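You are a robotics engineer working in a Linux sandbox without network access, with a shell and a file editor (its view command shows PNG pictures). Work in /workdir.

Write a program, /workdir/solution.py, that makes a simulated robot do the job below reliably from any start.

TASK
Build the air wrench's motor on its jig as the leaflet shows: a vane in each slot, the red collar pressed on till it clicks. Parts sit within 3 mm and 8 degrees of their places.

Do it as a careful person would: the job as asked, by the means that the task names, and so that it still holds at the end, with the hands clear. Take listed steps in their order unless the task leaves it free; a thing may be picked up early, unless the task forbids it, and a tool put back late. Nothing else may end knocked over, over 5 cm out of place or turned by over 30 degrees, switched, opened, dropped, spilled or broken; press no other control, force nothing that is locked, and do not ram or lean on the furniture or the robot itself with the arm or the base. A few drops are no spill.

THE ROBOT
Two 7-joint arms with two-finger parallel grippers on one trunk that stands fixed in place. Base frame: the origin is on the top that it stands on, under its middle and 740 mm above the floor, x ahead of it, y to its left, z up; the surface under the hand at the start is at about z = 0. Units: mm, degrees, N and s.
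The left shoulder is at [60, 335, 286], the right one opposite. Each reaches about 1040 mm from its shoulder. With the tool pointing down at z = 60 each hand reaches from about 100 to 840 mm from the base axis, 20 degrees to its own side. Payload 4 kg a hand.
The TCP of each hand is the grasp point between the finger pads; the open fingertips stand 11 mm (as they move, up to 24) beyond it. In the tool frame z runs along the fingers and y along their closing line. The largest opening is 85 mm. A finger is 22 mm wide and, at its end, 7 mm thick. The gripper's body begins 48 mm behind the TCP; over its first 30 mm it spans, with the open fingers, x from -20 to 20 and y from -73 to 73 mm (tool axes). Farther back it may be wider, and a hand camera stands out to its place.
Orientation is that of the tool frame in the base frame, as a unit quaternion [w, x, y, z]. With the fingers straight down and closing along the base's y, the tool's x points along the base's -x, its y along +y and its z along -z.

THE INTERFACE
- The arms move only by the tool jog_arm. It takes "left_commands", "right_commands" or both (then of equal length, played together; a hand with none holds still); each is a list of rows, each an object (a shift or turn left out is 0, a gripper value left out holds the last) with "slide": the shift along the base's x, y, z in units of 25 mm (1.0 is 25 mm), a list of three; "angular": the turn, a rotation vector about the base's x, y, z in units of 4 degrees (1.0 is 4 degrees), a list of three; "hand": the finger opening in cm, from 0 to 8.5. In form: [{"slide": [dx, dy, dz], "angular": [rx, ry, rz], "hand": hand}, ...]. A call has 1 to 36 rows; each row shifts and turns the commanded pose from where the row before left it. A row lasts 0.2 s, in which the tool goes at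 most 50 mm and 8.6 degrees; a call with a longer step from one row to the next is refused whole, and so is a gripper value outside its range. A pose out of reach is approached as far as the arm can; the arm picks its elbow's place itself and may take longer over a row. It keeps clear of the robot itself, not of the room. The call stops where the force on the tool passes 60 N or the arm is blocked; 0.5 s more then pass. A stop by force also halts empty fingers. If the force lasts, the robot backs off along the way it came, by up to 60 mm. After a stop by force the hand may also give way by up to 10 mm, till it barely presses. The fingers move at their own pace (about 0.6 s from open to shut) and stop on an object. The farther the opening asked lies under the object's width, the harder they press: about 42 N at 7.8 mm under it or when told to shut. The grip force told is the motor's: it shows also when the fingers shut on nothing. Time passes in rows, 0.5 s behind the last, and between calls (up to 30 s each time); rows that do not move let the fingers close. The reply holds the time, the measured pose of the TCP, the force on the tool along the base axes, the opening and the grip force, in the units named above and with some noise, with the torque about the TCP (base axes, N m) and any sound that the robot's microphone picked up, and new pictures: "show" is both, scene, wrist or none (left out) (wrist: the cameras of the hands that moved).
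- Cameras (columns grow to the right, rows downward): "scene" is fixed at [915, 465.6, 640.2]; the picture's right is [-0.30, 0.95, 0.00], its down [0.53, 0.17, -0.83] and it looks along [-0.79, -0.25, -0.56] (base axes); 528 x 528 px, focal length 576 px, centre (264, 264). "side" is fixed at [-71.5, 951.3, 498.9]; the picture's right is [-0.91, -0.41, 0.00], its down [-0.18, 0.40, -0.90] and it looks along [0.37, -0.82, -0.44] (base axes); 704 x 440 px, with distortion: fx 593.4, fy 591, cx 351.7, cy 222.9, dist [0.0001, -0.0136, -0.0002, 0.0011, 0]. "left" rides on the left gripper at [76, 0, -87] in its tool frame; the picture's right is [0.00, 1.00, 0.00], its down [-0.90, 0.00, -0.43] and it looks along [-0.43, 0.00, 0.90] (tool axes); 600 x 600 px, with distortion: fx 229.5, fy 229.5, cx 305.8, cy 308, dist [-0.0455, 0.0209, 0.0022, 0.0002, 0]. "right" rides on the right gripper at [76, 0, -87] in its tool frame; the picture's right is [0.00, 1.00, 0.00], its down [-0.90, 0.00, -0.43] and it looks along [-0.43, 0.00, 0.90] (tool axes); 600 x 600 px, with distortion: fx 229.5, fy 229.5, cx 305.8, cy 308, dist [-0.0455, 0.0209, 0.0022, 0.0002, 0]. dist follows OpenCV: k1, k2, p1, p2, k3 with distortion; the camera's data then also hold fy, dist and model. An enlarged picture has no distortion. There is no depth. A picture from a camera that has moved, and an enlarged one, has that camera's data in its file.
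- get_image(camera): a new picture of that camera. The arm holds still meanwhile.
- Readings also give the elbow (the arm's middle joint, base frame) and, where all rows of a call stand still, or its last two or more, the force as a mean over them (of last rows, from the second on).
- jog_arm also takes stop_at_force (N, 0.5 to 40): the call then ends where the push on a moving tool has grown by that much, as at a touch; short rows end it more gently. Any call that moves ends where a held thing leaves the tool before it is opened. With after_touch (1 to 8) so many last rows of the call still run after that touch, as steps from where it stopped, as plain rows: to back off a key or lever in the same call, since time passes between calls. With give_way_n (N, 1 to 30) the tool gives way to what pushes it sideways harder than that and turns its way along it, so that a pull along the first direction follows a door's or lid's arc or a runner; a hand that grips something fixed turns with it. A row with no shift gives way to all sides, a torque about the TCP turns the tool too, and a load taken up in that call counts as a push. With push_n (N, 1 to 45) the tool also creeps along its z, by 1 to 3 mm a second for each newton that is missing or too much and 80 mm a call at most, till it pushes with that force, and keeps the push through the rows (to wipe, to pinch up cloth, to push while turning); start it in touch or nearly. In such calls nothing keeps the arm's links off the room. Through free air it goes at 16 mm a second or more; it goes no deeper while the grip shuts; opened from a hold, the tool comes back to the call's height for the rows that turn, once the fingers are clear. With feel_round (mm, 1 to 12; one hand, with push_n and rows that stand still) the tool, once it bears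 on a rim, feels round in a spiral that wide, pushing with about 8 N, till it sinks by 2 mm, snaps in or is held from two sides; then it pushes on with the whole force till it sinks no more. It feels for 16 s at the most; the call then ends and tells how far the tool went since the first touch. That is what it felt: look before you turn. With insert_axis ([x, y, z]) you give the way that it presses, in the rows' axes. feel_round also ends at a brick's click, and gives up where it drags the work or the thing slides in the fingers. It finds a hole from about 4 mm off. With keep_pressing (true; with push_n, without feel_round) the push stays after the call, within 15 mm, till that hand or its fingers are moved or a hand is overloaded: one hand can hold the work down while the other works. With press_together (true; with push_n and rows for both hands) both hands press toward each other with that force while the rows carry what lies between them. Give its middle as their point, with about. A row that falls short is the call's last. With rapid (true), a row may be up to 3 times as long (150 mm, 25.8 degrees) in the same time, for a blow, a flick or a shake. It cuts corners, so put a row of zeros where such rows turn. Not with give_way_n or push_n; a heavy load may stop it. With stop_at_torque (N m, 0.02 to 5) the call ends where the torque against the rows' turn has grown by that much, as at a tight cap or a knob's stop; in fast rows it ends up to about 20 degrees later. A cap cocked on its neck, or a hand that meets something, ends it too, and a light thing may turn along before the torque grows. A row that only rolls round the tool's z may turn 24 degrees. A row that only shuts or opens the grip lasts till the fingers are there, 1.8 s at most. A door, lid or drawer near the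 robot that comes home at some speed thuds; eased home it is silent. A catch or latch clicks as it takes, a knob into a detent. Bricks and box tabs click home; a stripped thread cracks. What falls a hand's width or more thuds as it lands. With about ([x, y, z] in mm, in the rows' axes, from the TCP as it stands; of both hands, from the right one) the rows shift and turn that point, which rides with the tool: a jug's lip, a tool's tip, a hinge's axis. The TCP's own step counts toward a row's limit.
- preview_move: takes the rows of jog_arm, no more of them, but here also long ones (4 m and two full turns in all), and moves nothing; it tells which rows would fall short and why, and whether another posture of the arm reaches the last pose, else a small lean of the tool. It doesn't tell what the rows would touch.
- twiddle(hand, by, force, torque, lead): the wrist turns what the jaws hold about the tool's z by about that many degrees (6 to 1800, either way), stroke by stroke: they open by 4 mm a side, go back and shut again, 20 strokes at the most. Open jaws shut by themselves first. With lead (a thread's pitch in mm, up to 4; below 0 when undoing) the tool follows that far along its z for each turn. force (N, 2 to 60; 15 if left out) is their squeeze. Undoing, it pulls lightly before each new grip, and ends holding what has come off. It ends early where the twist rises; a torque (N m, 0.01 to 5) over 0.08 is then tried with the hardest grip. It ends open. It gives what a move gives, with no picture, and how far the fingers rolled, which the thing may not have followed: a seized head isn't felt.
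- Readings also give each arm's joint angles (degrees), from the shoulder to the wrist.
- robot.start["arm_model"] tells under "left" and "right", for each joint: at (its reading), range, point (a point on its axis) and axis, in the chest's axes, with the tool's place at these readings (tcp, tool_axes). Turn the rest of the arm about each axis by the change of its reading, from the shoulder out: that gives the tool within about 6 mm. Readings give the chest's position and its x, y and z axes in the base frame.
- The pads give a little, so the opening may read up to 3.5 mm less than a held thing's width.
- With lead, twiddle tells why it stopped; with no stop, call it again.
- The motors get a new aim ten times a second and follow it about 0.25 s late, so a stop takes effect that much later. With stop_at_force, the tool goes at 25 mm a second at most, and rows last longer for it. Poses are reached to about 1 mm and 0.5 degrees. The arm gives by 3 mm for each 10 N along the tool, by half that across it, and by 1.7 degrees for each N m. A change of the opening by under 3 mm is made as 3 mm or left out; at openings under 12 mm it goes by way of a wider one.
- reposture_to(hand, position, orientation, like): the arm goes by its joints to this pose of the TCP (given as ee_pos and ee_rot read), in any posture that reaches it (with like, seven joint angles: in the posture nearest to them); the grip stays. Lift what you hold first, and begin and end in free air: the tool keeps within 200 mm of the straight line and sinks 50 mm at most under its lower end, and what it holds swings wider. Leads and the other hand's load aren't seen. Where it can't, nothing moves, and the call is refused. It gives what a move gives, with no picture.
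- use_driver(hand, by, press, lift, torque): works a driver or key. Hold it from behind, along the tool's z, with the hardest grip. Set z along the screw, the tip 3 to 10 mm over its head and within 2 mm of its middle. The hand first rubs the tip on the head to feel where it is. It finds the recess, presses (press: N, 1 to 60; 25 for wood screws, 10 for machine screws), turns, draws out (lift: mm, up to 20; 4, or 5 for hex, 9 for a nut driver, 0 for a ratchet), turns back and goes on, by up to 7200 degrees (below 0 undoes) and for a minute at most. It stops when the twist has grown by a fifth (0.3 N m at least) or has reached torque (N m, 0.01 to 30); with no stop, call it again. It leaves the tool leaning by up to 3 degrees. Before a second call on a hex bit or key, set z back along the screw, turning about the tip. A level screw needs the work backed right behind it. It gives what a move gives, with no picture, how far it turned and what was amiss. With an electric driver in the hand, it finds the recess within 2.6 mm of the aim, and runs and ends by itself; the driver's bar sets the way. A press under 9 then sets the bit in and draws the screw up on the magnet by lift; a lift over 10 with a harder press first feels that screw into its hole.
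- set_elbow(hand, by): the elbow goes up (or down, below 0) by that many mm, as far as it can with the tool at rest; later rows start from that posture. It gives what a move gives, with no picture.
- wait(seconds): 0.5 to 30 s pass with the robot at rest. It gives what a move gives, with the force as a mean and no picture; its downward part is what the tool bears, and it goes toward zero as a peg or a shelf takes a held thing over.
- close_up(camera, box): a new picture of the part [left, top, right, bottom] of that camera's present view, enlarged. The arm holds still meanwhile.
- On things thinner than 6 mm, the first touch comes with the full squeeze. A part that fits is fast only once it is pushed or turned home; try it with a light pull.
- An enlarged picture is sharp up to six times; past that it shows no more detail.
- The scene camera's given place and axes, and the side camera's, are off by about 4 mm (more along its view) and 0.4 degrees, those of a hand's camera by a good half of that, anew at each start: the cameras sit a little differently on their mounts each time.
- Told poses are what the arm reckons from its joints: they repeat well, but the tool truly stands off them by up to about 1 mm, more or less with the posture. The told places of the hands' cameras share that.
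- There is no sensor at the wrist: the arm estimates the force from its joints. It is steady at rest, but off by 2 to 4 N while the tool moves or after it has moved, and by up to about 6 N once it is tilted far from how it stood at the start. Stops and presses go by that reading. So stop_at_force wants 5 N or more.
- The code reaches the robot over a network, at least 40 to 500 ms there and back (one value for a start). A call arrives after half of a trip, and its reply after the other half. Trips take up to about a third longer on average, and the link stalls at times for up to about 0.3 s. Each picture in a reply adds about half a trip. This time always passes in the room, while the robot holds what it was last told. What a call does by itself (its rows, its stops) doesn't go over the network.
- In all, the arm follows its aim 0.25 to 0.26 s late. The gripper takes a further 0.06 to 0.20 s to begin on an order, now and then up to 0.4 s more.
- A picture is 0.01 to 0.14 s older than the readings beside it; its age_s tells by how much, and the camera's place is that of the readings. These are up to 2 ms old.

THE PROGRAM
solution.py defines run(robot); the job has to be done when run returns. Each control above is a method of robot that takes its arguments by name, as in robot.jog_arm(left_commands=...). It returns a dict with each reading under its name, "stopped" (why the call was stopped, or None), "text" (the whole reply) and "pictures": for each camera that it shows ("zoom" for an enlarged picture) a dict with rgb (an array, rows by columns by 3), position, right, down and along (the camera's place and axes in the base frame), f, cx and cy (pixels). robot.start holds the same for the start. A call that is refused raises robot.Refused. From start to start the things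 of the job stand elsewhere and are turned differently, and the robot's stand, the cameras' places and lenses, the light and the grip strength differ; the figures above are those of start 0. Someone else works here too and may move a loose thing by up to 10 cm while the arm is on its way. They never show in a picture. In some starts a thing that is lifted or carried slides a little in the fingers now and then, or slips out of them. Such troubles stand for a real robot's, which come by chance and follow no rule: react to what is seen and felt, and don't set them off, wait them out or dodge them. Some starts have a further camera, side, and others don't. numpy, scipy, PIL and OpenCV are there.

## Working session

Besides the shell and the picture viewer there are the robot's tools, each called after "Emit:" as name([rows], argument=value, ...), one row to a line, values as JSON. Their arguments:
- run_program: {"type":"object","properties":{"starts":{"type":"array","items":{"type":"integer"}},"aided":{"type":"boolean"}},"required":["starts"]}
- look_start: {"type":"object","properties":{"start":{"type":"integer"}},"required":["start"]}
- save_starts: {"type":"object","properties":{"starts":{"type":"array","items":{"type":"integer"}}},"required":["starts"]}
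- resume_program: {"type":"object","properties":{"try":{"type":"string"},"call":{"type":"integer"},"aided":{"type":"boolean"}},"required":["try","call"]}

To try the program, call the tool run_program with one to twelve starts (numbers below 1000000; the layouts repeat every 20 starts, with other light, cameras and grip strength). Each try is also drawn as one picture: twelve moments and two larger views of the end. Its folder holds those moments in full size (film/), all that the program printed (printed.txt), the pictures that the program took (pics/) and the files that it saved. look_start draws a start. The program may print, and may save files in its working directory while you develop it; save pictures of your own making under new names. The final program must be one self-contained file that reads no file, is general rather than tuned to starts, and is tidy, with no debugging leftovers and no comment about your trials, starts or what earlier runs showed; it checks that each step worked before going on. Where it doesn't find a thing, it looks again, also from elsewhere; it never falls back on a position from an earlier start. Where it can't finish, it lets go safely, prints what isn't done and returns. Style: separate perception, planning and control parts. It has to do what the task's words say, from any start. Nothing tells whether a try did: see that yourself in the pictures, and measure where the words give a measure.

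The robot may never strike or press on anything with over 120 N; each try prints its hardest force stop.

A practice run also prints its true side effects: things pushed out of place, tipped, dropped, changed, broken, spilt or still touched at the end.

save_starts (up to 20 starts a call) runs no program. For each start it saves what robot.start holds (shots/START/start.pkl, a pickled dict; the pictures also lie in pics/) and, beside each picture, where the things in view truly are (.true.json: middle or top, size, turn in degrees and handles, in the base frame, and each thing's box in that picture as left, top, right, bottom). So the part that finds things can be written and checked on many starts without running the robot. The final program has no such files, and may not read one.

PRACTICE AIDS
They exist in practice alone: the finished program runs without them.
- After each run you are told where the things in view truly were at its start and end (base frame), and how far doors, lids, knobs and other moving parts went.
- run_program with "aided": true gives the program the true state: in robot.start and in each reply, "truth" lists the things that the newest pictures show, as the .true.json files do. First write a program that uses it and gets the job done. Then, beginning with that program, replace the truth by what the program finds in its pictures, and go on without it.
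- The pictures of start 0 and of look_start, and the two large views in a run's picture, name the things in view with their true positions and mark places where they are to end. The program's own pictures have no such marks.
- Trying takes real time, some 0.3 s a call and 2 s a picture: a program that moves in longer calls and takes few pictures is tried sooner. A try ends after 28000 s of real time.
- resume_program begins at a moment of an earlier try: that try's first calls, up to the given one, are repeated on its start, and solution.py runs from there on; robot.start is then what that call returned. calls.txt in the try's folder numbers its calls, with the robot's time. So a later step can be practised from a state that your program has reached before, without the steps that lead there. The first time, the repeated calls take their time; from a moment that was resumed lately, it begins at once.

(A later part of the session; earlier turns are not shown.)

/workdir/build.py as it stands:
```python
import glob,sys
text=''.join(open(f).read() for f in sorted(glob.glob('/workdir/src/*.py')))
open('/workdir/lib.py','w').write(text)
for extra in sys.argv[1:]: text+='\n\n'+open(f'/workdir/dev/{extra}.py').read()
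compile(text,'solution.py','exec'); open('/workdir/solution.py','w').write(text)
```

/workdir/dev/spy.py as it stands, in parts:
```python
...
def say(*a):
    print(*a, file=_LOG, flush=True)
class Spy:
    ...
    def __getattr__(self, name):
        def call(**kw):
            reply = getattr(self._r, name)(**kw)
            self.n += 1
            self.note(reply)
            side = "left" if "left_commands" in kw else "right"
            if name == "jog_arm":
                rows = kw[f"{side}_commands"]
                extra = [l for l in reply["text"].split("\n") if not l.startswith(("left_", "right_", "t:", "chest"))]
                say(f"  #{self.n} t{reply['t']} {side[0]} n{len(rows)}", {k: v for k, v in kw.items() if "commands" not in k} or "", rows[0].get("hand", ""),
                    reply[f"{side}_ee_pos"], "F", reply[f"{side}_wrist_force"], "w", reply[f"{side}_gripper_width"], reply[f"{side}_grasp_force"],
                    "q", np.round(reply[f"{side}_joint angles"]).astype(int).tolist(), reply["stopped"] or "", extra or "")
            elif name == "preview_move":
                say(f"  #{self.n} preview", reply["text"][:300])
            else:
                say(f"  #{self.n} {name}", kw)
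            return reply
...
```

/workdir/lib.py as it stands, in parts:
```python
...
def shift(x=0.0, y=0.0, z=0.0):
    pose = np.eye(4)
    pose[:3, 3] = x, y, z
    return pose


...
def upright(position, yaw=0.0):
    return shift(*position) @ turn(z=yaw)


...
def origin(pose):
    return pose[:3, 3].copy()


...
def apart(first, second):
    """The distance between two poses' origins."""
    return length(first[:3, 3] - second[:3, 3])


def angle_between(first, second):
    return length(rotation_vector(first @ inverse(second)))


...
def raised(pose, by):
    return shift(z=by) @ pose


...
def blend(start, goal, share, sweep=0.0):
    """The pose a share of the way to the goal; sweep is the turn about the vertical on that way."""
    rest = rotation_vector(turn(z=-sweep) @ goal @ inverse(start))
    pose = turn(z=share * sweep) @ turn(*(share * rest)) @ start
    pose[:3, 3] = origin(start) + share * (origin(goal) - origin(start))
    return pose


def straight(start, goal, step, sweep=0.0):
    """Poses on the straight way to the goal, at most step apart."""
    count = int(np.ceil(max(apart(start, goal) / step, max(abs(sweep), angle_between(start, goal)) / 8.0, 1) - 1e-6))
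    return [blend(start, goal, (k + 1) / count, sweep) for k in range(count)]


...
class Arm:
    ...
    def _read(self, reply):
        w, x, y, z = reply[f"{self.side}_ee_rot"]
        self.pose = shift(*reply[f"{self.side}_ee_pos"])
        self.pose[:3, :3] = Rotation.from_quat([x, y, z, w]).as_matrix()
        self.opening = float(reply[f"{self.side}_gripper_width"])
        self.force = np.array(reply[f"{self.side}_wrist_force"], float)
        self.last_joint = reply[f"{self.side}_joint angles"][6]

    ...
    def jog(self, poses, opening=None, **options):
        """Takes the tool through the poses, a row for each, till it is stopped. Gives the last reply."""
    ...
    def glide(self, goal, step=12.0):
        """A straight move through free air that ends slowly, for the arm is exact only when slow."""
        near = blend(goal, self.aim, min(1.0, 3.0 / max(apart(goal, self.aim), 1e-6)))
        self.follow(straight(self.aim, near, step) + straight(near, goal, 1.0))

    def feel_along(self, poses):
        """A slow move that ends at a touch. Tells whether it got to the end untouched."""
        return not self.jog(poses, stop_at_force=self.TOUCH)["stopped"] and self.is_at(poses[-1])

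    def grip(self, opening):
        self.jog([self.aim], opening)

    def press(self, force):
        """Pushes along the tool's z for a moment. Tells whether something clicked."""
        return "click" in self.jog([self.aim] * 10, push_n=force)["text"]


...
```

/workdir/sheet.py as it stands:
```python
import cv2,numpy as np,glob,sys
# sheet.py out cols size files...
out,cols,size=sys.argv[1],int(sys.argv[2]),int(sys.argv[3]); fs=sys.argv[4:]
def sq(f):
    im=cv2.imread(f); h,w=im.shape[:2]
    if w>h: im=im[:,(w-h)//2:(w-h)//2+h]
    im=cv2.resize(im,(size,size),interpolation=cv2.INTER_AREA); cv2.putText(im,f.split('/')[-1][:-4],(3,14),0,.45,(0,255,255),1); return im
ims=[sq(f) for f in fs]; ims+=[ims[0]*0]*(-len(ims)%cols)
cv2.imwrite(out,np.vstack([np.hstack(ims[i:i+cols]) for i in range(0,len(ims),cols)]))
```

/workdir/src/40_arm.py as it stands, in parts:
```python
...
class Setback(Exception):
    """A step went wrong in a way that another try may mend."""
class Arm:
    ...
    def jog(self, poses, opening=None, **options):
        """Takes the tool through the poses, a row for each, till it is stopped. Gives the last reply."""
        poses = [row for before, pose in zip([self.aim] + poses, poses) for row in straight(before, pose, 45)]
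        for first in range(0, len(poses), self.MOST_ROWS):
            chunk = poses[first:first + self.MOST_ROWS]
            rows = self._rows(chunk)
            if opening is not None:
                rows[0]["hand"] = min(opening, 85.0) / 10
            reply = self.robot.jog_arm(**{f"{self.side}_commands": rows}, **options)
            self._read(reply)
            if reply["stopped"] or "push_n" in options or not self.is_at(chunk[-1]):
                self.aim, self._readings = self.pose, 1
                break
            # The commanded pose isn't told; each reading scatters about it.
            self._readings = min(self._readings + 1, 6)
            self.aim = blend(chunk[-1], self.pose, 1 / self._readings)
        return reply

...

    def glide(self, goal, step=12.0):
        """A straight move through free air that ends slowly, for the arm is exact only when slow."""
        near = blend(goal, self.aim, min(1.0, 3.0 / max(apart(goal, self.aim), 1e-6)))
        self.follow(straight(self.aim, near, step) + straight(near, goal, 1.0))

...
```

Emit:
run_program(starts=[3], aided=true)

```text
start 3: the program ran to its end; ended at 111 s after 47 calls; force stops 0; side effects: vm dowel is still touched; picture: runs/008_start3/film.png
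truly, at the start (base frame, mm): long dowel middle [315.0, 160.0, 54.0], turned -90.0 degrees; bronze end plate middle [369.0, 336.0, 8.0], turned 65.0 degrees; slotted rotor middle [323.0, -38.0, 40.0], turned 93.0 degrees; motor cylinder middle [216.0, 354.0, 24.0], turned 130.0 degrees; fibre vane middle [200.0, -110.0, 30.0], turned -90.0 degrees; fibre vane middle [200.0, -140.0, 30.0], turned -90.0 degrees; fibre vane middle [200.0, -170.0, 30.0], turned -90.0 degrees; fibre vane middle [200.0, -200.0, 30.0], turned -90.0 degrees; fibre vane middle [200.0, -230.0, 30.0], turned -90.0 degrees; alloy end plate middle [325.0, -339.0, 6.0], turned -102.0 degrees; rotor bearing middle [379.0, 89.0, 4.0], turned -138.0 degrees; snap collar middle [34.0, -212.0, 5.0], turned -56.0 degrees; leaflet middle [533.0, -1.0, 133.0], turned -92.0 degrees; tool oil tin middle [607.0, -550.0, 55.0], turned -76.0 degrees
truly, at the end (base frame, mm): long dowel middle [268.0, 10.0, 72.0], turned -89.0 degrees; bronze end plate middle [369.0, 336.0, 8.0], turned 65.0 degrees; slotted rotor middle [323.0, -38.0, 40.0], turned 93.0 degrees; motor cylinder middle [216.0, 354.0, 24.0], turned 130.0 degrees; fibre vane middle [200.0, -110.0, 30.0], turned -90.0 degrees; fibre vane middle [200.0, -140.0, 30.0], turned -90.0 degrees; fibre vane middle [200.0, -170.0, 30.0], turned -90.0 degrees; fibre vane middle [200.0, -200.0, 30.0], turned -90.0 degrees; fibre vane middle [200.0, -230.0, 30.0], turned -90.0 degrees; alloy end plate middle [325.0, -339.0, 6.0], turned -102.0 degrees; rotor bearing middle [379.0, 89.0, 4.0], turned -138.0 degrees; snap collar middle [34.0, -212.0, 5.0], turned -56.0 degrees; leaflet middle [533.0, -1.0, 133.0], turned -92.0 degrees
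```

```bash
cd /workdir && sed -i 's/"chest"))\]/"chest", "left joints", "right joints"))]/' dev/spy.py; sed 's/\[".* joints allow.*"\]//' runs/008_start3/log.txt | cut -c1-260 | tail -32; ls runs/008_start3/pics/*zoom.png | tail -11 | xargs python3 sheet.py v/a.png 4 400
```

```text
  #21 t42.3 r n22   [116.4, -555.4, 329.8] F [0.4, -0.6, -0.7] w 85.2 0.0 q [-123, -13, -35, 111, -8, 80, -105]  
  #22 t50.9 l n36   [199.7, -154.4, 230.1] F [-1.1, -0.2, 1.4] w 85.2 0.0 q [68, 30, -9, 80, 5, 70, 12]  
  #23 close_up {'camera': 'left', 'box': [207, 140, 406, 339]}
  #24 t54.1 l n12   [170.1, -184.4, 229.7] F [-1.1, -0.7, 0.3] w 85.2 0.0 q [85, 33, 13, 76, -7, 72, -72]  
  #25 close_up {'camera': 'left', 'box': [207, 141, 406, 340]}
  #26 t60.8 l n25   [121.9, 556.6, 328.3] F [0.0, -0.3, 1.3] w 85.2 0.1 q [34, -46, 49, 113, 34, 100, -142]  
  #27 t69.4 r n36   [314.6, 160.5, 228.7] F [0.2, -0.5, 0.4] w 85.2 0.1 q [-93, -46, -123, 68, -37, 84, 55]  
  #28 close_up {'camera': 'right', 'box': [235, 171, 375, 311]}
  #29 t75.4 r n22   [115.0, -555.1, 329.8] F [2.2, -0.5, 0.6] w 85.2 0.1 q [-61, -11, 12, 112, 2, 79, 26]  
  #30 t81.9 l n20   [284.9, 189.8, 228.3] F [-1.4, -1.4, 0.3] w 85.2 0.1 q [64, -1, 33, 123, 1, 58, -32]  
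  #31 close_up {'camera': 'left', 'box': [236, 170, 377, 311]}
  #32 t87.2 l n14   [121.3, 556.4, 329.3] F [-1.5, 0.8, -0.2] w 85.2 0.1 q [23, -37, 52, 113, 29, 92, -84]  
== dowel right 0.7198404526064706
  #33 t93.0 r n22  1.9 [314.2, 158.8, 138.9] F [2.8, -0.9, 1.1] w 19.6 0.0 q [-87, -61, -104, 77, -58, 84, -52]  
  #34 close_up {'camera': 'right', 'box': [253, 280, 353, 380]}
pick [314.14 160.91   8.  ] 0.0 1.0 truth [315. 160.   8.] 0.0
  #35 t94.7 r n4   [313.7, 160.1, 130.5] F [1.4, -0.8, 1.0] w 19.6 0.1 q [-87, -62, -104, 77, -59, 84, -52]  
  #36 t97.1 r n9 {'stop_at_force': 7.0}  [313.6, 159.9, 104.8] F [0.9, -1.4, 1.6] w 19.6 0.1 q [-86, -64, -106, 79, -61, 81, -50]  
  #37 t98.3 r n1  0.0 [313.6, 159.9, 104.7] F [1.0, -1.3, 1.6] w 4.8 30.0 q [-86, -64, -106, 79, -61, 81, -50]  
held [-0.17 -0.9  96.7 ]
  #38 close_up {'camera': 'right', 'box': [254, 270, 357, 373]}
  #39 t101.5 r n8   [313.6, 160.1, 129.7] F [0.6, -2.6, -0.8] w 4.8 29.7 q [-86, -62, -104, 77, -59, 84, -51]  
  #40 t104.9 r n13   [267.4, 9.5, 139.2] F [2.1, 0.1, 0.0] w 4.8 30.2 q [-77, -49, -100, 109, -52, 70, -35]  
  #41 close_up {'camera': 'right', 'box': [254, 270, 357, 373]}
  #42 close_up {'camera': 'right', 'box': [245, 235, 387, 377]}
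jig [243.97  10.69   0.  ] 0.009977287946242086 0.5838707089424133
  #43 t106.6 r n3   [266.8, 9.8, 139.2] F [2.2, -0.3, 0.1] w 4.8 29.4 q [-76, -49, -100, 109, -52, 71, -35]  
  #44 t108.0 r n4   [266.7, 10.7, 129.8] F [2.3, -0.3, 1.0] w 4.8 30.0 q [-77, -50, -100, 109, -53, 70, -34]  
  #45 close_up {'camera': 'right', 'box': [255, 246, 355, 346]}
  #46 t110.8 r n13 {'stop_at_force': 7.0}  [267.1, 10.9, 122.9] F [-0.4, -3.4, -1.4] w 4.8 29.9 q [-77, -50, -101, 110, -54, 69, -34] stopped in row 10 (right hand): the force on the tool changed by as much as was asked; the commanded pose now lies on the row'
insert False [267.19  11.12  26.2 ] [266.97  10.69  15.  ]
  #47 close_up {'camera': 'right', 'box': [246, 240, 365, 359]}
```

View /workdir/v/a.png

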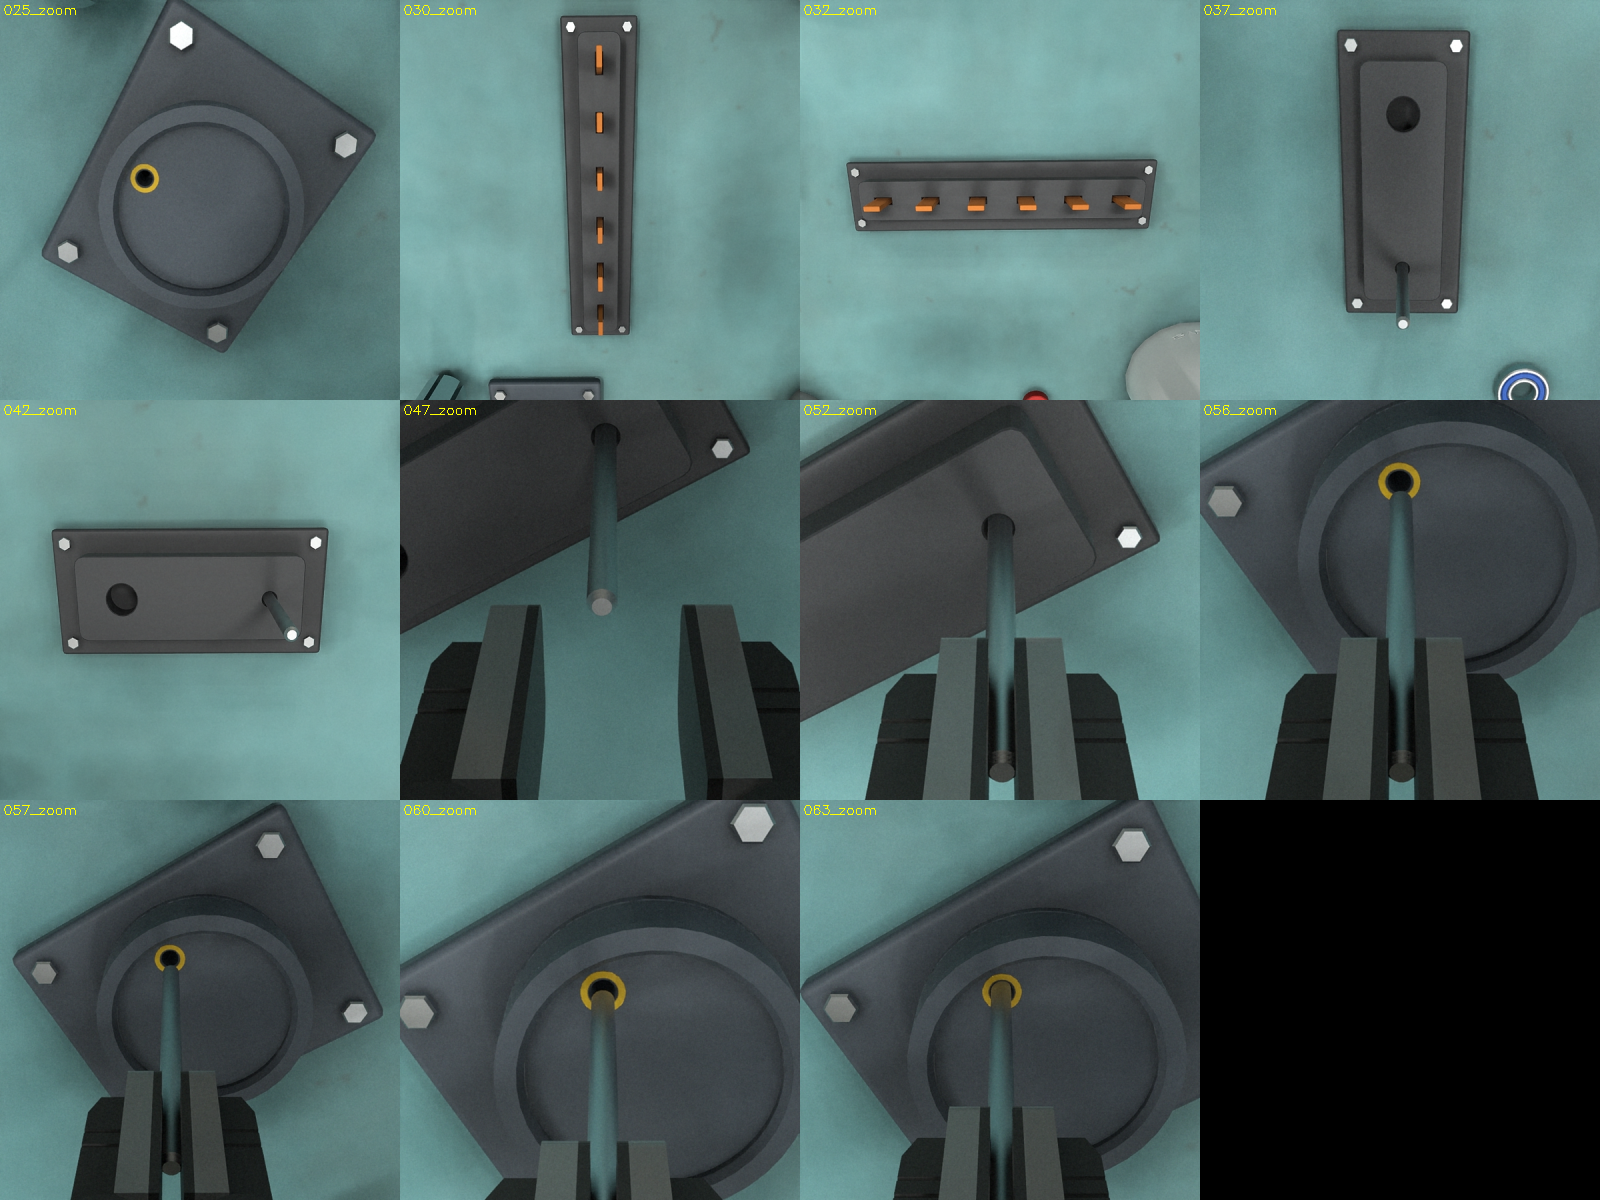

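```bash
cd /workdir && grep '#46' runs/008_start3/log.txt; ls runs/008_start3/film; cat runs/008_start3/truth_047.json | head -c 1500
```

```text
  #46 t110.8 r n13 {'stop_at_force': 7.0}  [267.1, 10.9, 122.9] F [-0.4, -3.4, -1.4] w 4.8 29.9 q [-77, -50, -101, 110, -54, 69, -34] stopped in row 10 (right hand): the force on the tool changed by as much as was asked; the commanded pose now lies on the row's line, as far along as the tool got ["right joints allow a turn about the tool's z of: [0.0, -250.0]", "stopped in row 10 (right hand): the force on the tool changed by as much as was asked; the commanded pose now lies on the row's line, as far along as the tool got"]
00_0s.png
01_13s.png
02_22s.png
03_36s.png
04_42s.png
05_61s.png
06_69s.png
07_82s.png
08_87s.png
09_98s.png
10_105s.png
11_111s.png
[{"name": "long dowel", "centre": [268.0, 10.0, 72.0], "size": [5.0, 5.0, 92.0], "yaw": -89.0, "tilt": 0, "foot_top_z": [26.0, 118.0]}, {"name": "bronze end plate", "centre": [369.0, 336.0, 8.0], "size": [58.0, 58.0, 15.0], "yaw": 65.0, "tilt": 0, "foot_top_z": [0.0, 15.0]}, {"name": "slotted rotor", "centre": [323.0, -38.0, 40.0], "size": [33.0, 33.0, 80.0], "yaw": 93.0, "tilt": 0, "foot_top_z": [0.0, 80.0]}, {"name": "motor cylinder", "centre": [216.0, 354.0, 24.0], "size": [58.0, 58.0, 47.0], "yaw": 130.0, "tilt": 0, "foot_top_z": [0.0, 47.0]}, {"name": "fibre vane", "centre": [200.0, -110.0, 30.0], "size": [10.0, 3.0, 43.0], "yaw": -90.0, "tilt": 0, "foot_top_z": [8.0, 51.0]}, {"name": "fibre vane", "centre": [200.0, -140.0, 30.0], "size": [10.0, 3.0, 43.0], "yaw": -90.0, "tilt": 0, "foot_top_z": [8.0, 51.0]}, {"name": "fibre vane", "centre": [200.0, -170.0, 30.0], "size": [10.0, 3.0, 43.0], "yaw": -90.0, "tilt": 0, "foot_top_z": [8.0, 51.0]}, {"name": "fibre vane", "centre":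 [200.0, -200.0, 30.0], "size": [10.0, 3.0, 43.0], "yaw": -90.0, "tilt": 0, "foot_top_z": [8.0, 51.0]}, {"name": "fibre vane", "centre": [200.0, -230.0, 30.0], "size": [10.0, 3.0, 43.0], "yaw": -90.0, "tilt": 0, "foot_top_z": [8.0, 51.0]}, {"name": "alloy end plate", "centre": [325.0, -339.0, 6.0], "size": [58.0, 58.0, 12.0], "yaw": -102.0, "tilt": 0, "foot_top_z": [0.0, 12.0]}, {"name": "rotor bearing", "centre": [379.0, 89.0, 4.0], "size": [28.0, 28.0, 8.0], "yaw": -138.0, "tilt": 0, "foot_top_z": [
```

View /workdir/runs/008_start3/film.png

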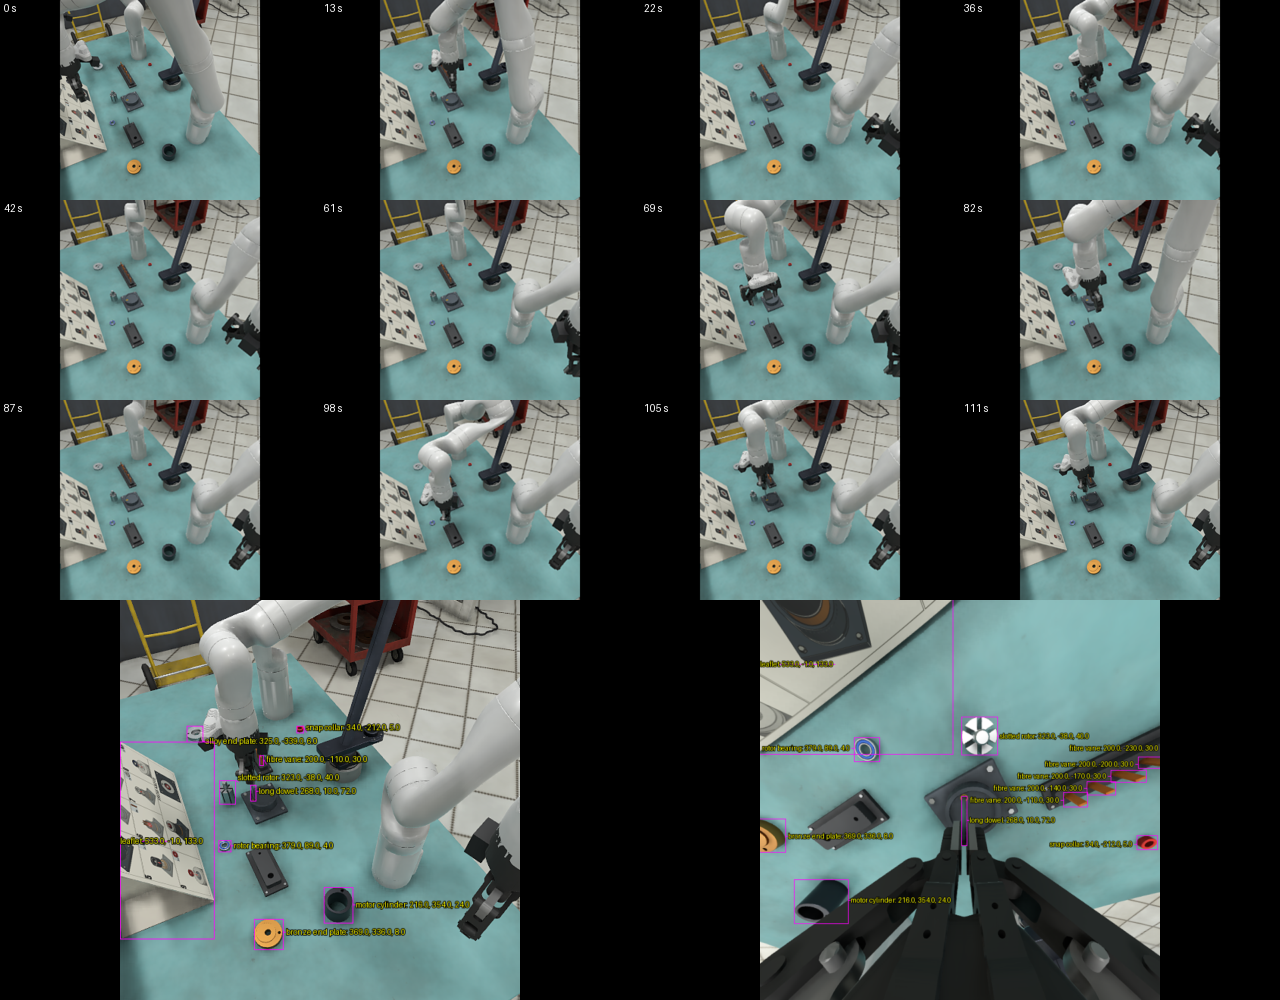

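```bash
cd /workdir && cat > dev/x.py <<'E'
def run(robot):
    robot=Spy(robot)
    arm=Arm.__new__(Arm); arm.robot=robot; arm.side='right'; arm._read(robot.wait(seconds=0.5)); arm.aim=arm.pose; arm._readings=1
    for f in (8,15,25):
        arm.press(f)
        robot.get_image(camera='right'); say([t for t in robot.last_truth if 'dowel' in t['name']])
    arm.glide(raised(arm.aim,8),2)
    for by in (100,100,-30):
        r=robot.set_elbow(hand='right',by=by); say(r['right_joint angles'],r['right_elbow'],r['t'],r['right_ee_pos'],r['text'][-200:])
E
python3 build.py spy x
```

```text
(no output)
```

Emit:
resume_program(try="008_start3", call=46, aided=true)

```text
start 3: the program crashed; ended at 122 s after 8 calls; force stops 0; side effects: vm dowel is still touched; picture: runs/009_start3/film.png
truly, at the start (base frame, mm): long dowel middle [315.0, 160.0, 54.0], turned -90.0 degrees; bronze end plate middle [369.0, 336.0, 8.0], turned 65.0 degrees; slotted rotor middle [323.0, -38.0, 40.0], turned 93.0 degrees; motor cylinder middle [216.0, 354.0, 24.0], turned 130.0 degrees; fibre vane middle [200.0, -110.0, 30.0], turned -90.0 degrees; fibre vane middle [200.0, -140.0, 30.0], turned -90.0 degrees; fibre vane middle [200.0, -170.0, 30.0], turned -90.0 degrees; fibre vane middle [200.0, -200.0, 30.0], turned -90.0 degrees; fibre vane middle [200.0, -230.0, 30.0], turned -90.0 degrees; alloy end plate middle [325.0, -339.0, 6.0], turned -102.0 degrees; rotor bearing middle [379.0, 89.0, 4.0], turned -138.0 degrees; snap collar middle [34.0, -212.0, 5.0], turned -56.0 degrees; leaflet middle [533.0, -1.0, 133.0], turned -92.0 degrees; tool oil tin middle [607.0, -550.0, 55.0], turned -76.0 degrees
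truly, at the end (base frame, mm): long dowel middle [268.0, 10.0, 60.0], turned -87.0 degrees; bronze end plate middle [369.0, 336.0, 8.0], turned 65.0 degrees; slotted rotor middle [323.0, -38.0, 40.0], turned 93.0 degrees; motor cylinder middle [216.0, 354.0, 24.0], turned 130.0 degrees; fibre vane middle [200.0, -110.0, 30.0], turned -90.0 degrees; fibre vane middle [200.0, -140.0, 30.0], turned -90.0 degrees; fibre vane middle [200.0, -170.0, 30.0], turned -90.0 degrees; fibre vane middle [200.0, -200.0, 30.0], turned -90.0 degrees; fibre vane middle [200.0, -230.0, 30.0], turned -90.0 degrees; alloy end plate middle [325.0, -339.0, 6.0], turned -102.0 degrees; rotor bearing middle [379.0, 89.0, 4.0], turned -138.0 degrees; snap collar middle [34.0, -212.0, 5.0], turned -56.0 degrees; leaflet middle [533.0, -1.0, 133.0], turned -92.0 degrees
Traceback (most recent call last):
  File "solution.py", line 1069, in run
    arm.glide(raised(arm.aim,8),2)
    ~~~~~~~~~^^^^^^^^^^^^^^^^^^^^^
  File "solution.py", line 985, in glide
    self.follow(straight(self.aim, near, step) + straight(near, goal, 1.0))
    ~~~~~~~~~~~^^^^^^^^^^^^^^^^^^^^^^^^^^^^^^^^^^^^^^^^^^^^^^^^^^^^^^^^^^^^
  File "solution.py", line 980, in follow
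    raise Setback(f"the {self.side} arm didn't get through: {reply['stopped'] or 'out of reach'}")
<run_path>.Setback: the right arm didn't get through: out of reach
```

```bash
cd /workdir && cat runs/009_start3/log.txt
```

```text
  #1 wait {'seconds': 0.5}
  #2 t114.5 r n10 {'push_n': 8}  [267.3, 10.8, 122.2] F [-0.4, -2.6, 8.3] w 4.8 29.7 q [-78, -50, -101, 110, -54, 69, -33]  
  #3 get_image {'camera': 'right'}
[{'name': 'long dowel', 'centre': [268.0, 10.0, 72.0], 'size': [5.0, 5.0, 92.0], 'yaw': -89.0, 'tilt': 0, 'foot_top_z': [26.0, 118.0]}]
  #4 t117.4 r n10 {'push_n': 15}  [267.5, 10.9, 112.3] F [0.7, -2.9, 10.5] w 4.8 29.7 q [-78, -51, -102, 111, -56, 68, -33]  
  #5 get_image {'camera': 'right'}
[{'name': 'long dowel', 'centre': [268.0, 10.0, 62.0], 'size': [5.0, 5.0, 92.0], 'yaw': -88.0, 'tilt': 0, 'foot_top_z': [16.0, 108.0]}]
  #6 t120.2 r n10 {'push_n': 25}  [268.0, 10.7, 98.3] F [-1.2, -2.9, 18.8] w 4.8 30.1 q [-79, -53, -104, 111, -57, 67, -32]  
  #7 get_image {'camera': 'right'}
[{'name': 'long dowel', 'centre': [268.0, 10.0, 60.0], 'size': [5.0, 5.0, 92.0], 'yaw': -87.0, 'tilt': 0, 'foot_top_z': [14.0, 106.0]}]
  #8 t122.2 r n6   [267.1, 10.3, 98.1] F [2.2, -0.5, -0.1] w 4.8 29.8 q [-78, -53, -103, 112, -57, 66, -32]  
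```

```bash
cd /workdir
cat > dev/x.py <<'E'
def run(robot):
    robot=Spy(robot)
    arm=Arm.__new__(Arm); arm.robot=robot; arm.side='right'; arm._read(robot.wait(seconds=0.5)); arm.aim=arm.pose; arm._readings=1
    arm.feel_along(straight(arm.aim,raised(arm.aim,-4),1)); say(robot.wait(seconds=.5)['text'])
    arm.jog(straight(arm.aim,shift(z=110.7-arm.aim[2,3])@arm.aim,1.5),stop_at_force=25)
    arm.grip(14)
    arm.glide(raised(arm.aim,30),8)
    arm.grip(0)
    arm.feel_along(straight(arm.aim,raised(arm.aim,-16),1))
    for f in (15,30,45):
        arm.press(f)
        robot.get_image(camera='right'); say([t for t in robot.last_truth if 'dowel' in t['name']])
    arm.jog(straight(arm.aim,raised(arm.aim,50),5))
    for by in (100,100,100):
        r=robot.set_elbow(hand='right',by=by); say(r['right_joint angles'],r['right_elbow'],r['t'],r['right_ee_pos'],r['text'][-200:])
    arm._read(r); arm.aim=arm.pose
    for d in (90,-90,-90,90):
        r=arm.jog(straight(arm.aim,upright(origin(arm.aim),d)@shift(*-origin(arm.aim))@arm.aim,5)); say(r['right_elbow'])
    for d in (90,-90,-90,90):
        r=robot.jog_arm(right_commands=[{'angular':[0,0,d/4/4]}]*4); say(r['right_joint angles'],r['right_elbow'],r['t'],r['right_ee_pos'])
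E
python3 build.py spy x
```

```text
(no output)
```

Emit:
resume_program(try="008_start3", call=46, aided=true)

```text
start 3: the program crashed; ended at 121 s after 6 calls; force stops 0; side effects: none; picture: runs/010_start3/film.png
truly, at the start (base frame, mm): long dowel middle [315.0, 160.0, 54.0], turned -90.0 degrees; bronze end plate middle [369.0, 336.0, 8.0], turned 65.0 degrees; slotted rotor middle [323.0, -38.0, 40.0], turned 93.0 degrees; motor cylinder middle [216.0, 354.0, 24.0], turned 130.0 degrees; fibre vane middle [200.0, -110.0, 30.0], turned -90.0 degrees; fibre vane middle [200.0, -140.0, 30.0], turned -90.0 degrees; fibre vane middle [200.0, -170.0, 30.0], turned -90.0 degrees; fibre vane middle [200.0, -200.0, 30.0], turned -90.0 degrees; fibre vane middle [200.0, -230.0, 30.0], turned -90.0 degrees; alloy end plate middle [325.0, -339.0, 6.0], turned -102.0 degrees; rotor bearing middle [379.0, 89.0, 4.0], turned -138.0 degrees; snap collar middle [34.0, -212.0, 5.0], turned -56.0 degrees; leaflet middle [533.0, -1.0, 133.0], turned -92.0 degrees; tool oil tin middle [607.0, -550.0, 55.0], turned -76.0 degrees
truly, at the end (base frame, mm): long dowel middle [268.0, 10.0, 66.0], turned -88.0 degrees; bronze end plate middle [369.0, 336.0, 8.0], turned 65.0 degrees; slotted rotor middle [323.0, -38.0, 40.0], turned 93.0 degrees; motor cylinder middle [216.0, 354.0, 24.0], turned 130.0 degrees; fibre vane middle [200.0, -110.0, 30.0], turned -90.0 degrees; fibre vane middle [200.0, -140.0, 30.0], turned -90.0 degrees; fibre vane middle [200.0, -170.0, 30.0], turned -90.0 degrees; fibre vane middle [200.0, -200.0, 30.0], turned -90.0 degrees; fibre vane middle [200.0, -230.0, 30.0], turned -90.0 degrees; alloy end plate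 middle [325.0, -339.0, 6.0], turned -102.0 degrees; rotor bearing middle [379.0, 89.0, 4.0], turned -138.0 degrees; snap collar middle [34.0, -212.0, 5.0], turned -56.0 degrees; leaflet middle [533.0, -1.0, 133.0], turned -92.0 degrees
Traceback (most recent call last):
  File "solution.py", line 1069, in run
    arm.glide(raised(arm.aim,30),8)
    ~~~~~~~~~^^^^^^^^^^^^^^^^^^^^^^
  File "solution.py", line 985, in glide
    self.follow(straight(self.aim, near, step) + straight(near, goal, 1.0))
    ~~~~~~~~~~~^^^^^^^^^^^^^^^^^^^^^^^^^^^^^^^^^^^^^^^^^^^^^^^^^^^^^^^^^^^^
  File "solution.py", line 980, in follow
    raise Setback(f"the {self.side} arm didn't get through: {reply['stopped'] or 'out of reach'}")
<run_path>.Setback: the right arm didn't get through: out of reach
```

```bash
cd /workdir && cat runs/010_start3/log.txt | cut -c1-330
```

```text
  #1 wait {'seconds': 0.5}
  #2 t113.6 r n4 {'stop_at_force': 7.0}  [266.9, 10.9, 122.7] F [1.9, -2.3, 0.2] w 4.8 29.5 q [-77, -50, -101, 110, -54, 69, -34] stopped in row 4 (right hand): the force on the tool changed by as much as was asked; the commanded pose now lies on the row's line, as far along as the tool got ["stopped in row 4 (right hand): the f
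  #3 wait {'seconds': 0.5}
t: 114.7
left_ee_pos: [121.6, 556.5, 329.3]
left_ee_rot: [-0.001, 0.589, 0.808, 0.0]
left_wrist_force: [-1.6, 1.0, -0.2]
left_mean force: [-1.56, 0.99, -0.19]
left_ft_torque: [-0.12, -0.29, -0.12]
left_gripper_width: 85.2
left_grasp_force: 0.0
left_joint angles: [22.8, -37.1, 52.0, 112.6, 28.5, 92.2, -83.9]
left_elbow: [-168.0, 434.1, 623.9]
right_ee_pos: [266.9, 10.9, 122.7]
right_ee_rot: [-0.001, 0.966, -0.258, 0.001]
right_wrist_force: [1.8, -2.2, 0.1]
right_mean force: [1.81, -2.18, 0.09]
right_ft_torque: [0.26, 0.47, 0.0]
right_gripper_width: 4.8
right_grasp_force: 29.8
right_joint angles: [-77.3, -50.4, -101.1, 109.8, -54.1, 69.0, -33.6]
right_elbow: [-25.2, -12.9, 549.0]
chest position: [-0.2, 0.1, 285.7]
chest axes: [[1.0, 0.0, 0.0], [0.0, 1.0, 0.0], [0.0, 0.0, 1.0]]
  #4 t116.9 r n8 {'stop_at_force': 25}  [267.4, 10.9, 116.5] F [0.8, -0.5, 9.8] w 4.8 29.6 q [-78, -51, -102, 110, -55, 68, -33]  
  #5 t118.8 r n1  1.4 [267.4, 10.7, 116.4] F [1.6, -0.2, -2.6] w 14.0 0.0 q [-78, -51, -102, 110, -55, 68, -33]  
  #6 t120.9 r n7   [266.6, 10.6, 141.2] F [0.8, -1.1, -1.4] w 14.0 0.0 q [-76, -49, -99, 109, -52, 71, -35]  
```

```bash
cd /workdir && python3 - <<'E'
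p='src/40_arm.py'; s=open(p).read()
a=s.index("            if reply[\"stopped\"] or \"push_n\""); b=s.index("    def glide")
s=s[:a]+'''            if reply["stopped"] or "push_n" in options:
                self.aim, self._readings = self.pose, 1
                break
            self.aim = chunk[-1]
        return reply

    def is_at(self, pose):
        return apart(self.pose, pose) < 2.5 and angle_between(self.pose, pose) < 2.0

    def follow(self, poses, opening=None):
        """Takes the tool through poses in free air."""
        goal = poses[-1]
        stopped = self.jog(poses, opening)["stopped"]
        if not self.is_at(goal):
            self.aim, self._readings = self.pose, 1
            if not stopped and apart(self.pose, goal) < 25:
                stopped = self.jog(straight(self.aim, goal, 4))["stopped"]
        if stopped or not self.is_at(goal):
            self.aim = self.pose
            raise Setback(f"the {self.side} arm didn't get through: {stopped or 'out of reach'}")
        # The commanded pose isn't told; each reading scatters about it.
        self._readings = min(self._readings + 1, 6)
        self.aim = blend(self.aim, self.pose, 1 / self._readings)

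'''+s[b:]
open(p,'w').write(s)
E
sed -i 's/if not l.startswith(("left_", "right_", "t:", "chest"/if not l.startswith(("stopped", "left_", "right_", "t:", "chest"/; s/reply\["stopped"\] or "", extra/(reply["stopped"] or "").replace("the force on the tool changed by as much as was asked; the commanded pose now lies on the row'"'"'s line, as far along as the tool got","TOUCH"), extra/' dev/spy.py
sed -i "s/; say(robot.wait(seconds=.5)\['text'\])//" dev/x.py; python3 build.py spy x
```

```text
(no output)
```

Emit:
resume_program(try="008_start3", call=46, aided=true)

```text
start 3: the program ran to its end; ended at 160 s after 25 calls; force stops 0; side effects: none; picture: runs/011_start3/film.png
truly, at the start (base frame, mm): long dowel middle [315.0, 160.0, 54.0], turned -90.0 degrees; bronze end plate middle [369.0, 336.0, 8.0], turned 65.0 degrees; slotted rotor middle [323.0, -38.0, 40.0], turned 93.0 degrees; motor cylinder middle [216.0, 354.0, 24.0], turned 130.0 degrees; fibre vane middle [200.0, -110.0, 30.0], turned -90.0 degrees; fibre vane middle [200.0, -140.0, 30.0], turned -90.0 degrees; fibre vane middle [200.0, -170.0, 30.0], turned -90.0 degrees; fibre vane middle [200.0, -200.0, 30.0], turned -90.0 degrees; fibre vane middle [200.0, -230.0, 30.0], turned -90.0 degrees; alloy end plate middle [325.0, -339.0, 6.0], turned -102.0 degrees; rotor bearing middle [379.0, 89.0, 4.0], turned -138.0 degrees; snap collar middle [34.0, -212.0, 5.0], turned -56.0 degrees; leaflet middle [533.0, -1.0, 133.0], turned -92.0 degrees; tool oil tin middle [607.0, -550.0, 55.0], turned -76.0 degrees
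truly, at the end (base frame, mm): long dowel middle [268.0, 9.0, 60.0], turned -91.0 degrees; bronze end plate middle [369.0, 336.0, 8.0], turned 65.0 degrees; slotted rotor middle [323.0, -38.0, 40.0], turned 93.0 degrees; motor cylinder middle [216.0, 354.0, 24.0], turned 130.0 degrees; fibre vane middle [200.0, -110.0, 30.0], turned -90.0 degrees; fibre vane middle [200.0, -140.0, 30.0], turned -90.0 degrees; fibre vane middle [200.0, -170.0, 30.0], turned -90.0 degrees; fibre vane middle [200.0, -200.0, 30.0], turned -90.0 degrees; fibre vane middle [200.0, -230.0, 30.0], turned -90.0 degrees; fibre vane middle [200.0, -260.0, 30.0], turned -90.0 degrees; alloy end plate middle [325.0, -339.0, 6.0], turned -102.0 degrees; rotor bearing middle [379.0, 89.0, 4.0], turned -138.0 degrees; snap collar middle [34.0, -212.0, 5.0], turned -56.0 degrees; leaflet middle [533.0, -1.0, 133.0], turned -92.0 degrees
```

```bash
cd /workdir && cat runs/011_start3/log.txt | cut -c1-330
```

```text
  #1 wait {'seconds': 0.5}
  #2 t113.6 r n4 {'stop_at_force': 7.0}  [266.9, 10.9, 122.7] F [1.9, -2.3, 0.2] w 4.8 29.5 q [-77, -50, -101, 110, -54, 69, -34] stopped in row 4 (right hand): TOUCH 
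  #3 t115.8 r n8 {'stop_at_force': 25}  [267.3, 10.7, 116.3] F [-0.2, -1.7, 12.1] w 4.8 30.4 q [-78, -51, -102, 110, -55, 68, -33]  
  #4 t117.4 r n1  1.4 [267.3, 10.5, 116.2] F [0.3, -1.7, 0.4] w 14.0 0.1 q [-78, -51, -102, 110, -55, 68, -33]  
  #5 t119.4 r n7   [266.4, 10.4, 140.6] F [1.5, -1.9, 0.4] w 14.0 0.0 q [-76, -49, -99, 109, -52, 71, -35]  
  #6 t120.5 r n1  0.0 [266.5, 10.4, 140.7] F [1.5, -1.9, 0.4] w 0.0 26.4 q [-76, -49, -99, 109, -52, 71, -35]  
  #7 t123.1 r n16 {'stop_at_force': 7.0}  [267.1, 10.8, 135.4] F [0.0, -1.3, 1.0] w 0.0 22.8 q [-77, -50, -100, 109, -53, 70, -35] stopped in row 10 (right hand): TOUCH 
  #8 t125.7 r n10 {'push_n': 15}  [268.0, 12.1, 129.5] F [0.7, 0.8, 13.3] w 0.0 22.9 q [-77, -50, -100, 110, -54, 70, -34]  
  #9 get_image {'camera': 'right'}
[{'name': 'long dowel', 'centre': [269.0, 11.0, 60.0], 'size': [5.0, 5.0, 92.0], 'yaw': -88.0, 'tilt': 2, 'foot_top_z': [14.0, 106.0]}]
  #10 t128.5 r n10 {'push_n': 30}  [269.2, 12.7, 129.4] F [-2.6, -2.6, 30.9] w 0.0 22.8 q [-77, -50, -100, 110, -54, 69, -34]  
  #11 get_image {'camera': 'right'}
[{'name': 'long dowel', 'centre': [269.0, 11.0, 60.0], 'size': [5.0, 5.0, 92.0], 'yaw': -89.0, 'tilt': 3, 'foot_top_z': [14.0, 106.0]}]
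  #12 t131.3 r n10 {'push_n': 45}  [269.5, 12.8, 129.3] F [-5.7, -4.7, 46.0] w 0.0 23.4 q [-77, -50, -100, 110, -54, 70, -34]  
  #13 get_image {'camera': 'right'}
[{'name': 'long dowel', 'centre': [269.0, 11.0, 60.0], 'size': [5.0, 5.0, 92.0], 'yaw': -91.0, 'tilt': 3, 'foot_top_z': [14.0, 106.0]}]
  #14 t134.2 r n10   [266.3, 10.1, 159.8] F [1.3, -0.3, -0.4] w 0.0 26.6 q [-75, -48, -97, 107, -50, 73, -36]  
  #15 set_elbow {'hand': 'right', 'by': 100}
[-96.7, -26.5, -141.3, 107.7, -20.5, 52.7, -64.9] [66.2, -138.1, 660.9] 136.5 [266.7, 10.3, 159.2] ht_joint angles: [-96.7, -26.5, -141.3, 107.7, -20.5, 52.7, -64.9]
right_elbow: [66.2, -138.1, 660.9]
chest position: [-0.2, 0.1, 285.7]
chest axes: [[1.0, 0.0, 0.0], [0.0, 1.0, 0.0], [0.0, 0.0, 1.0]]
  #16 set_elbow {'hand': 'right', 'by': 100}
[-103.9, -24.5, -151.7, 108.0, -14.6, 51.0, -70.7] [86.0, -153.9, 667.0] 137.8 [266.7, 10.3, 159.1] ]
right_elbow: [86.0, -153.9, 667.0]
right hand out of reach, approached as far as the arm can: row 1
chest position: [-0.2, 0.1, 285.7]
chest axes: [[1.0, 0.0, 0.0], [0.0, 1.0, 0.0], [0.0, 0.0, 1.0]]
  #17 set_elbow {'hand': 'right', 'by': 100}
[-114.5, -22.8, -166.2, 108.4, -7.0, 49.5, -78.2] [112.1, -172.9, 673.0] 139.1 [266.7, 10.3, 159.1] 
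right_elbow: [112.1, -172.9, 673.0]
right hand out of reach, approached as far as the arm can: row 1
chest position: [-0.2, 0.1, 285.7]
chest axes: [[1.0, 0.0, 0.0], [0.0, 1.0, 0.0], [0.0, 0.0, 1.0]]
  #18 t142.1 r n12   [266.7, 10.2, 159.2] F [0.6, -0.9, -1.1] w 0.0 26.5 q [-103, -25, -150, 108, -16, 52, 20]  
[83.0, -150.9, 666.0]
  #19 t145.2 r n12   [266.8, 10.2, 159.5] F [1.4, -0.1, -0.2] w 0.0 26.6 q [-87, -31, -126, 108, -30, 57, -55]  
[33.9, -110.0, 643.8]
  #20 t148.2 r n12   [266.5, 10.9, 159.8] F [-0.5, -2.3, -0.7] w 0.0 26.9 q [-77, -43, -103, 107, -46, 68, -131]  
[-20.2, -49.2, 589.1]
  #21 t151.2 r n12   [267.0, 10.9, 159.3] F [0.4, -0.6, -0.3] w 0.0 26.6 q [-87, -32, -126, 107, -30, 57, -55]  
[33.0, -107.0, 641.9]
  #22 t153.2 r n4   [266.3, 10.9, 159.3] F [1.3, -0.7, 0.3] w 0.0 26.5 q [-104, -25, -151, 108, -15, 51, 20]  
[-103.7, -24.6, -151.4, 107.8, -14.8, 51.3, 19.8] [84.9, -153.0, 667.1] 153.2 [266.3, 10.9, 159.3]
  #23 t155.1 r n4   [266.5, 11.4, 159.5] F [-1.2, 0.2, -0.2] w 0.0 26.3 q [-75, -48, -97, 107, -50, 73, -36]  
[-75.2, -47.9, -96.9, 107.3, -50.5, 73.2, -36.0] [-33.0, -27.1, 563.0] 155.1 [266.5, 11.4, 159.5]
  #24 t157.5 r n4   [266.7, 10.6, 159.0] F [2.1, 1.8, 0.6] w 0.0 26.6 q [-76, -47, -98, 107, -49, 72, -127]  
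[-75.6, -47.0, -98.4, 107.0, -49.2, 72.2, -127.2] [-30.0, -31.2, 567.9] 157.5 [266.7, 10.6, 159.0]
  #25 t159.5 r n4   [266.4, 10.5, 159.7] F [1.1, -2.9, 1.5] w 0.0 26.4 q [-89, -30, -130, 107, -28, 56, -57]  
[-89.4, -29.8, -129.7, 107.4, -27.8, 55.8, -57.2] [42.0, -116.9, 649.0] 159.5 [266.4, 10.5, 159.7]
```

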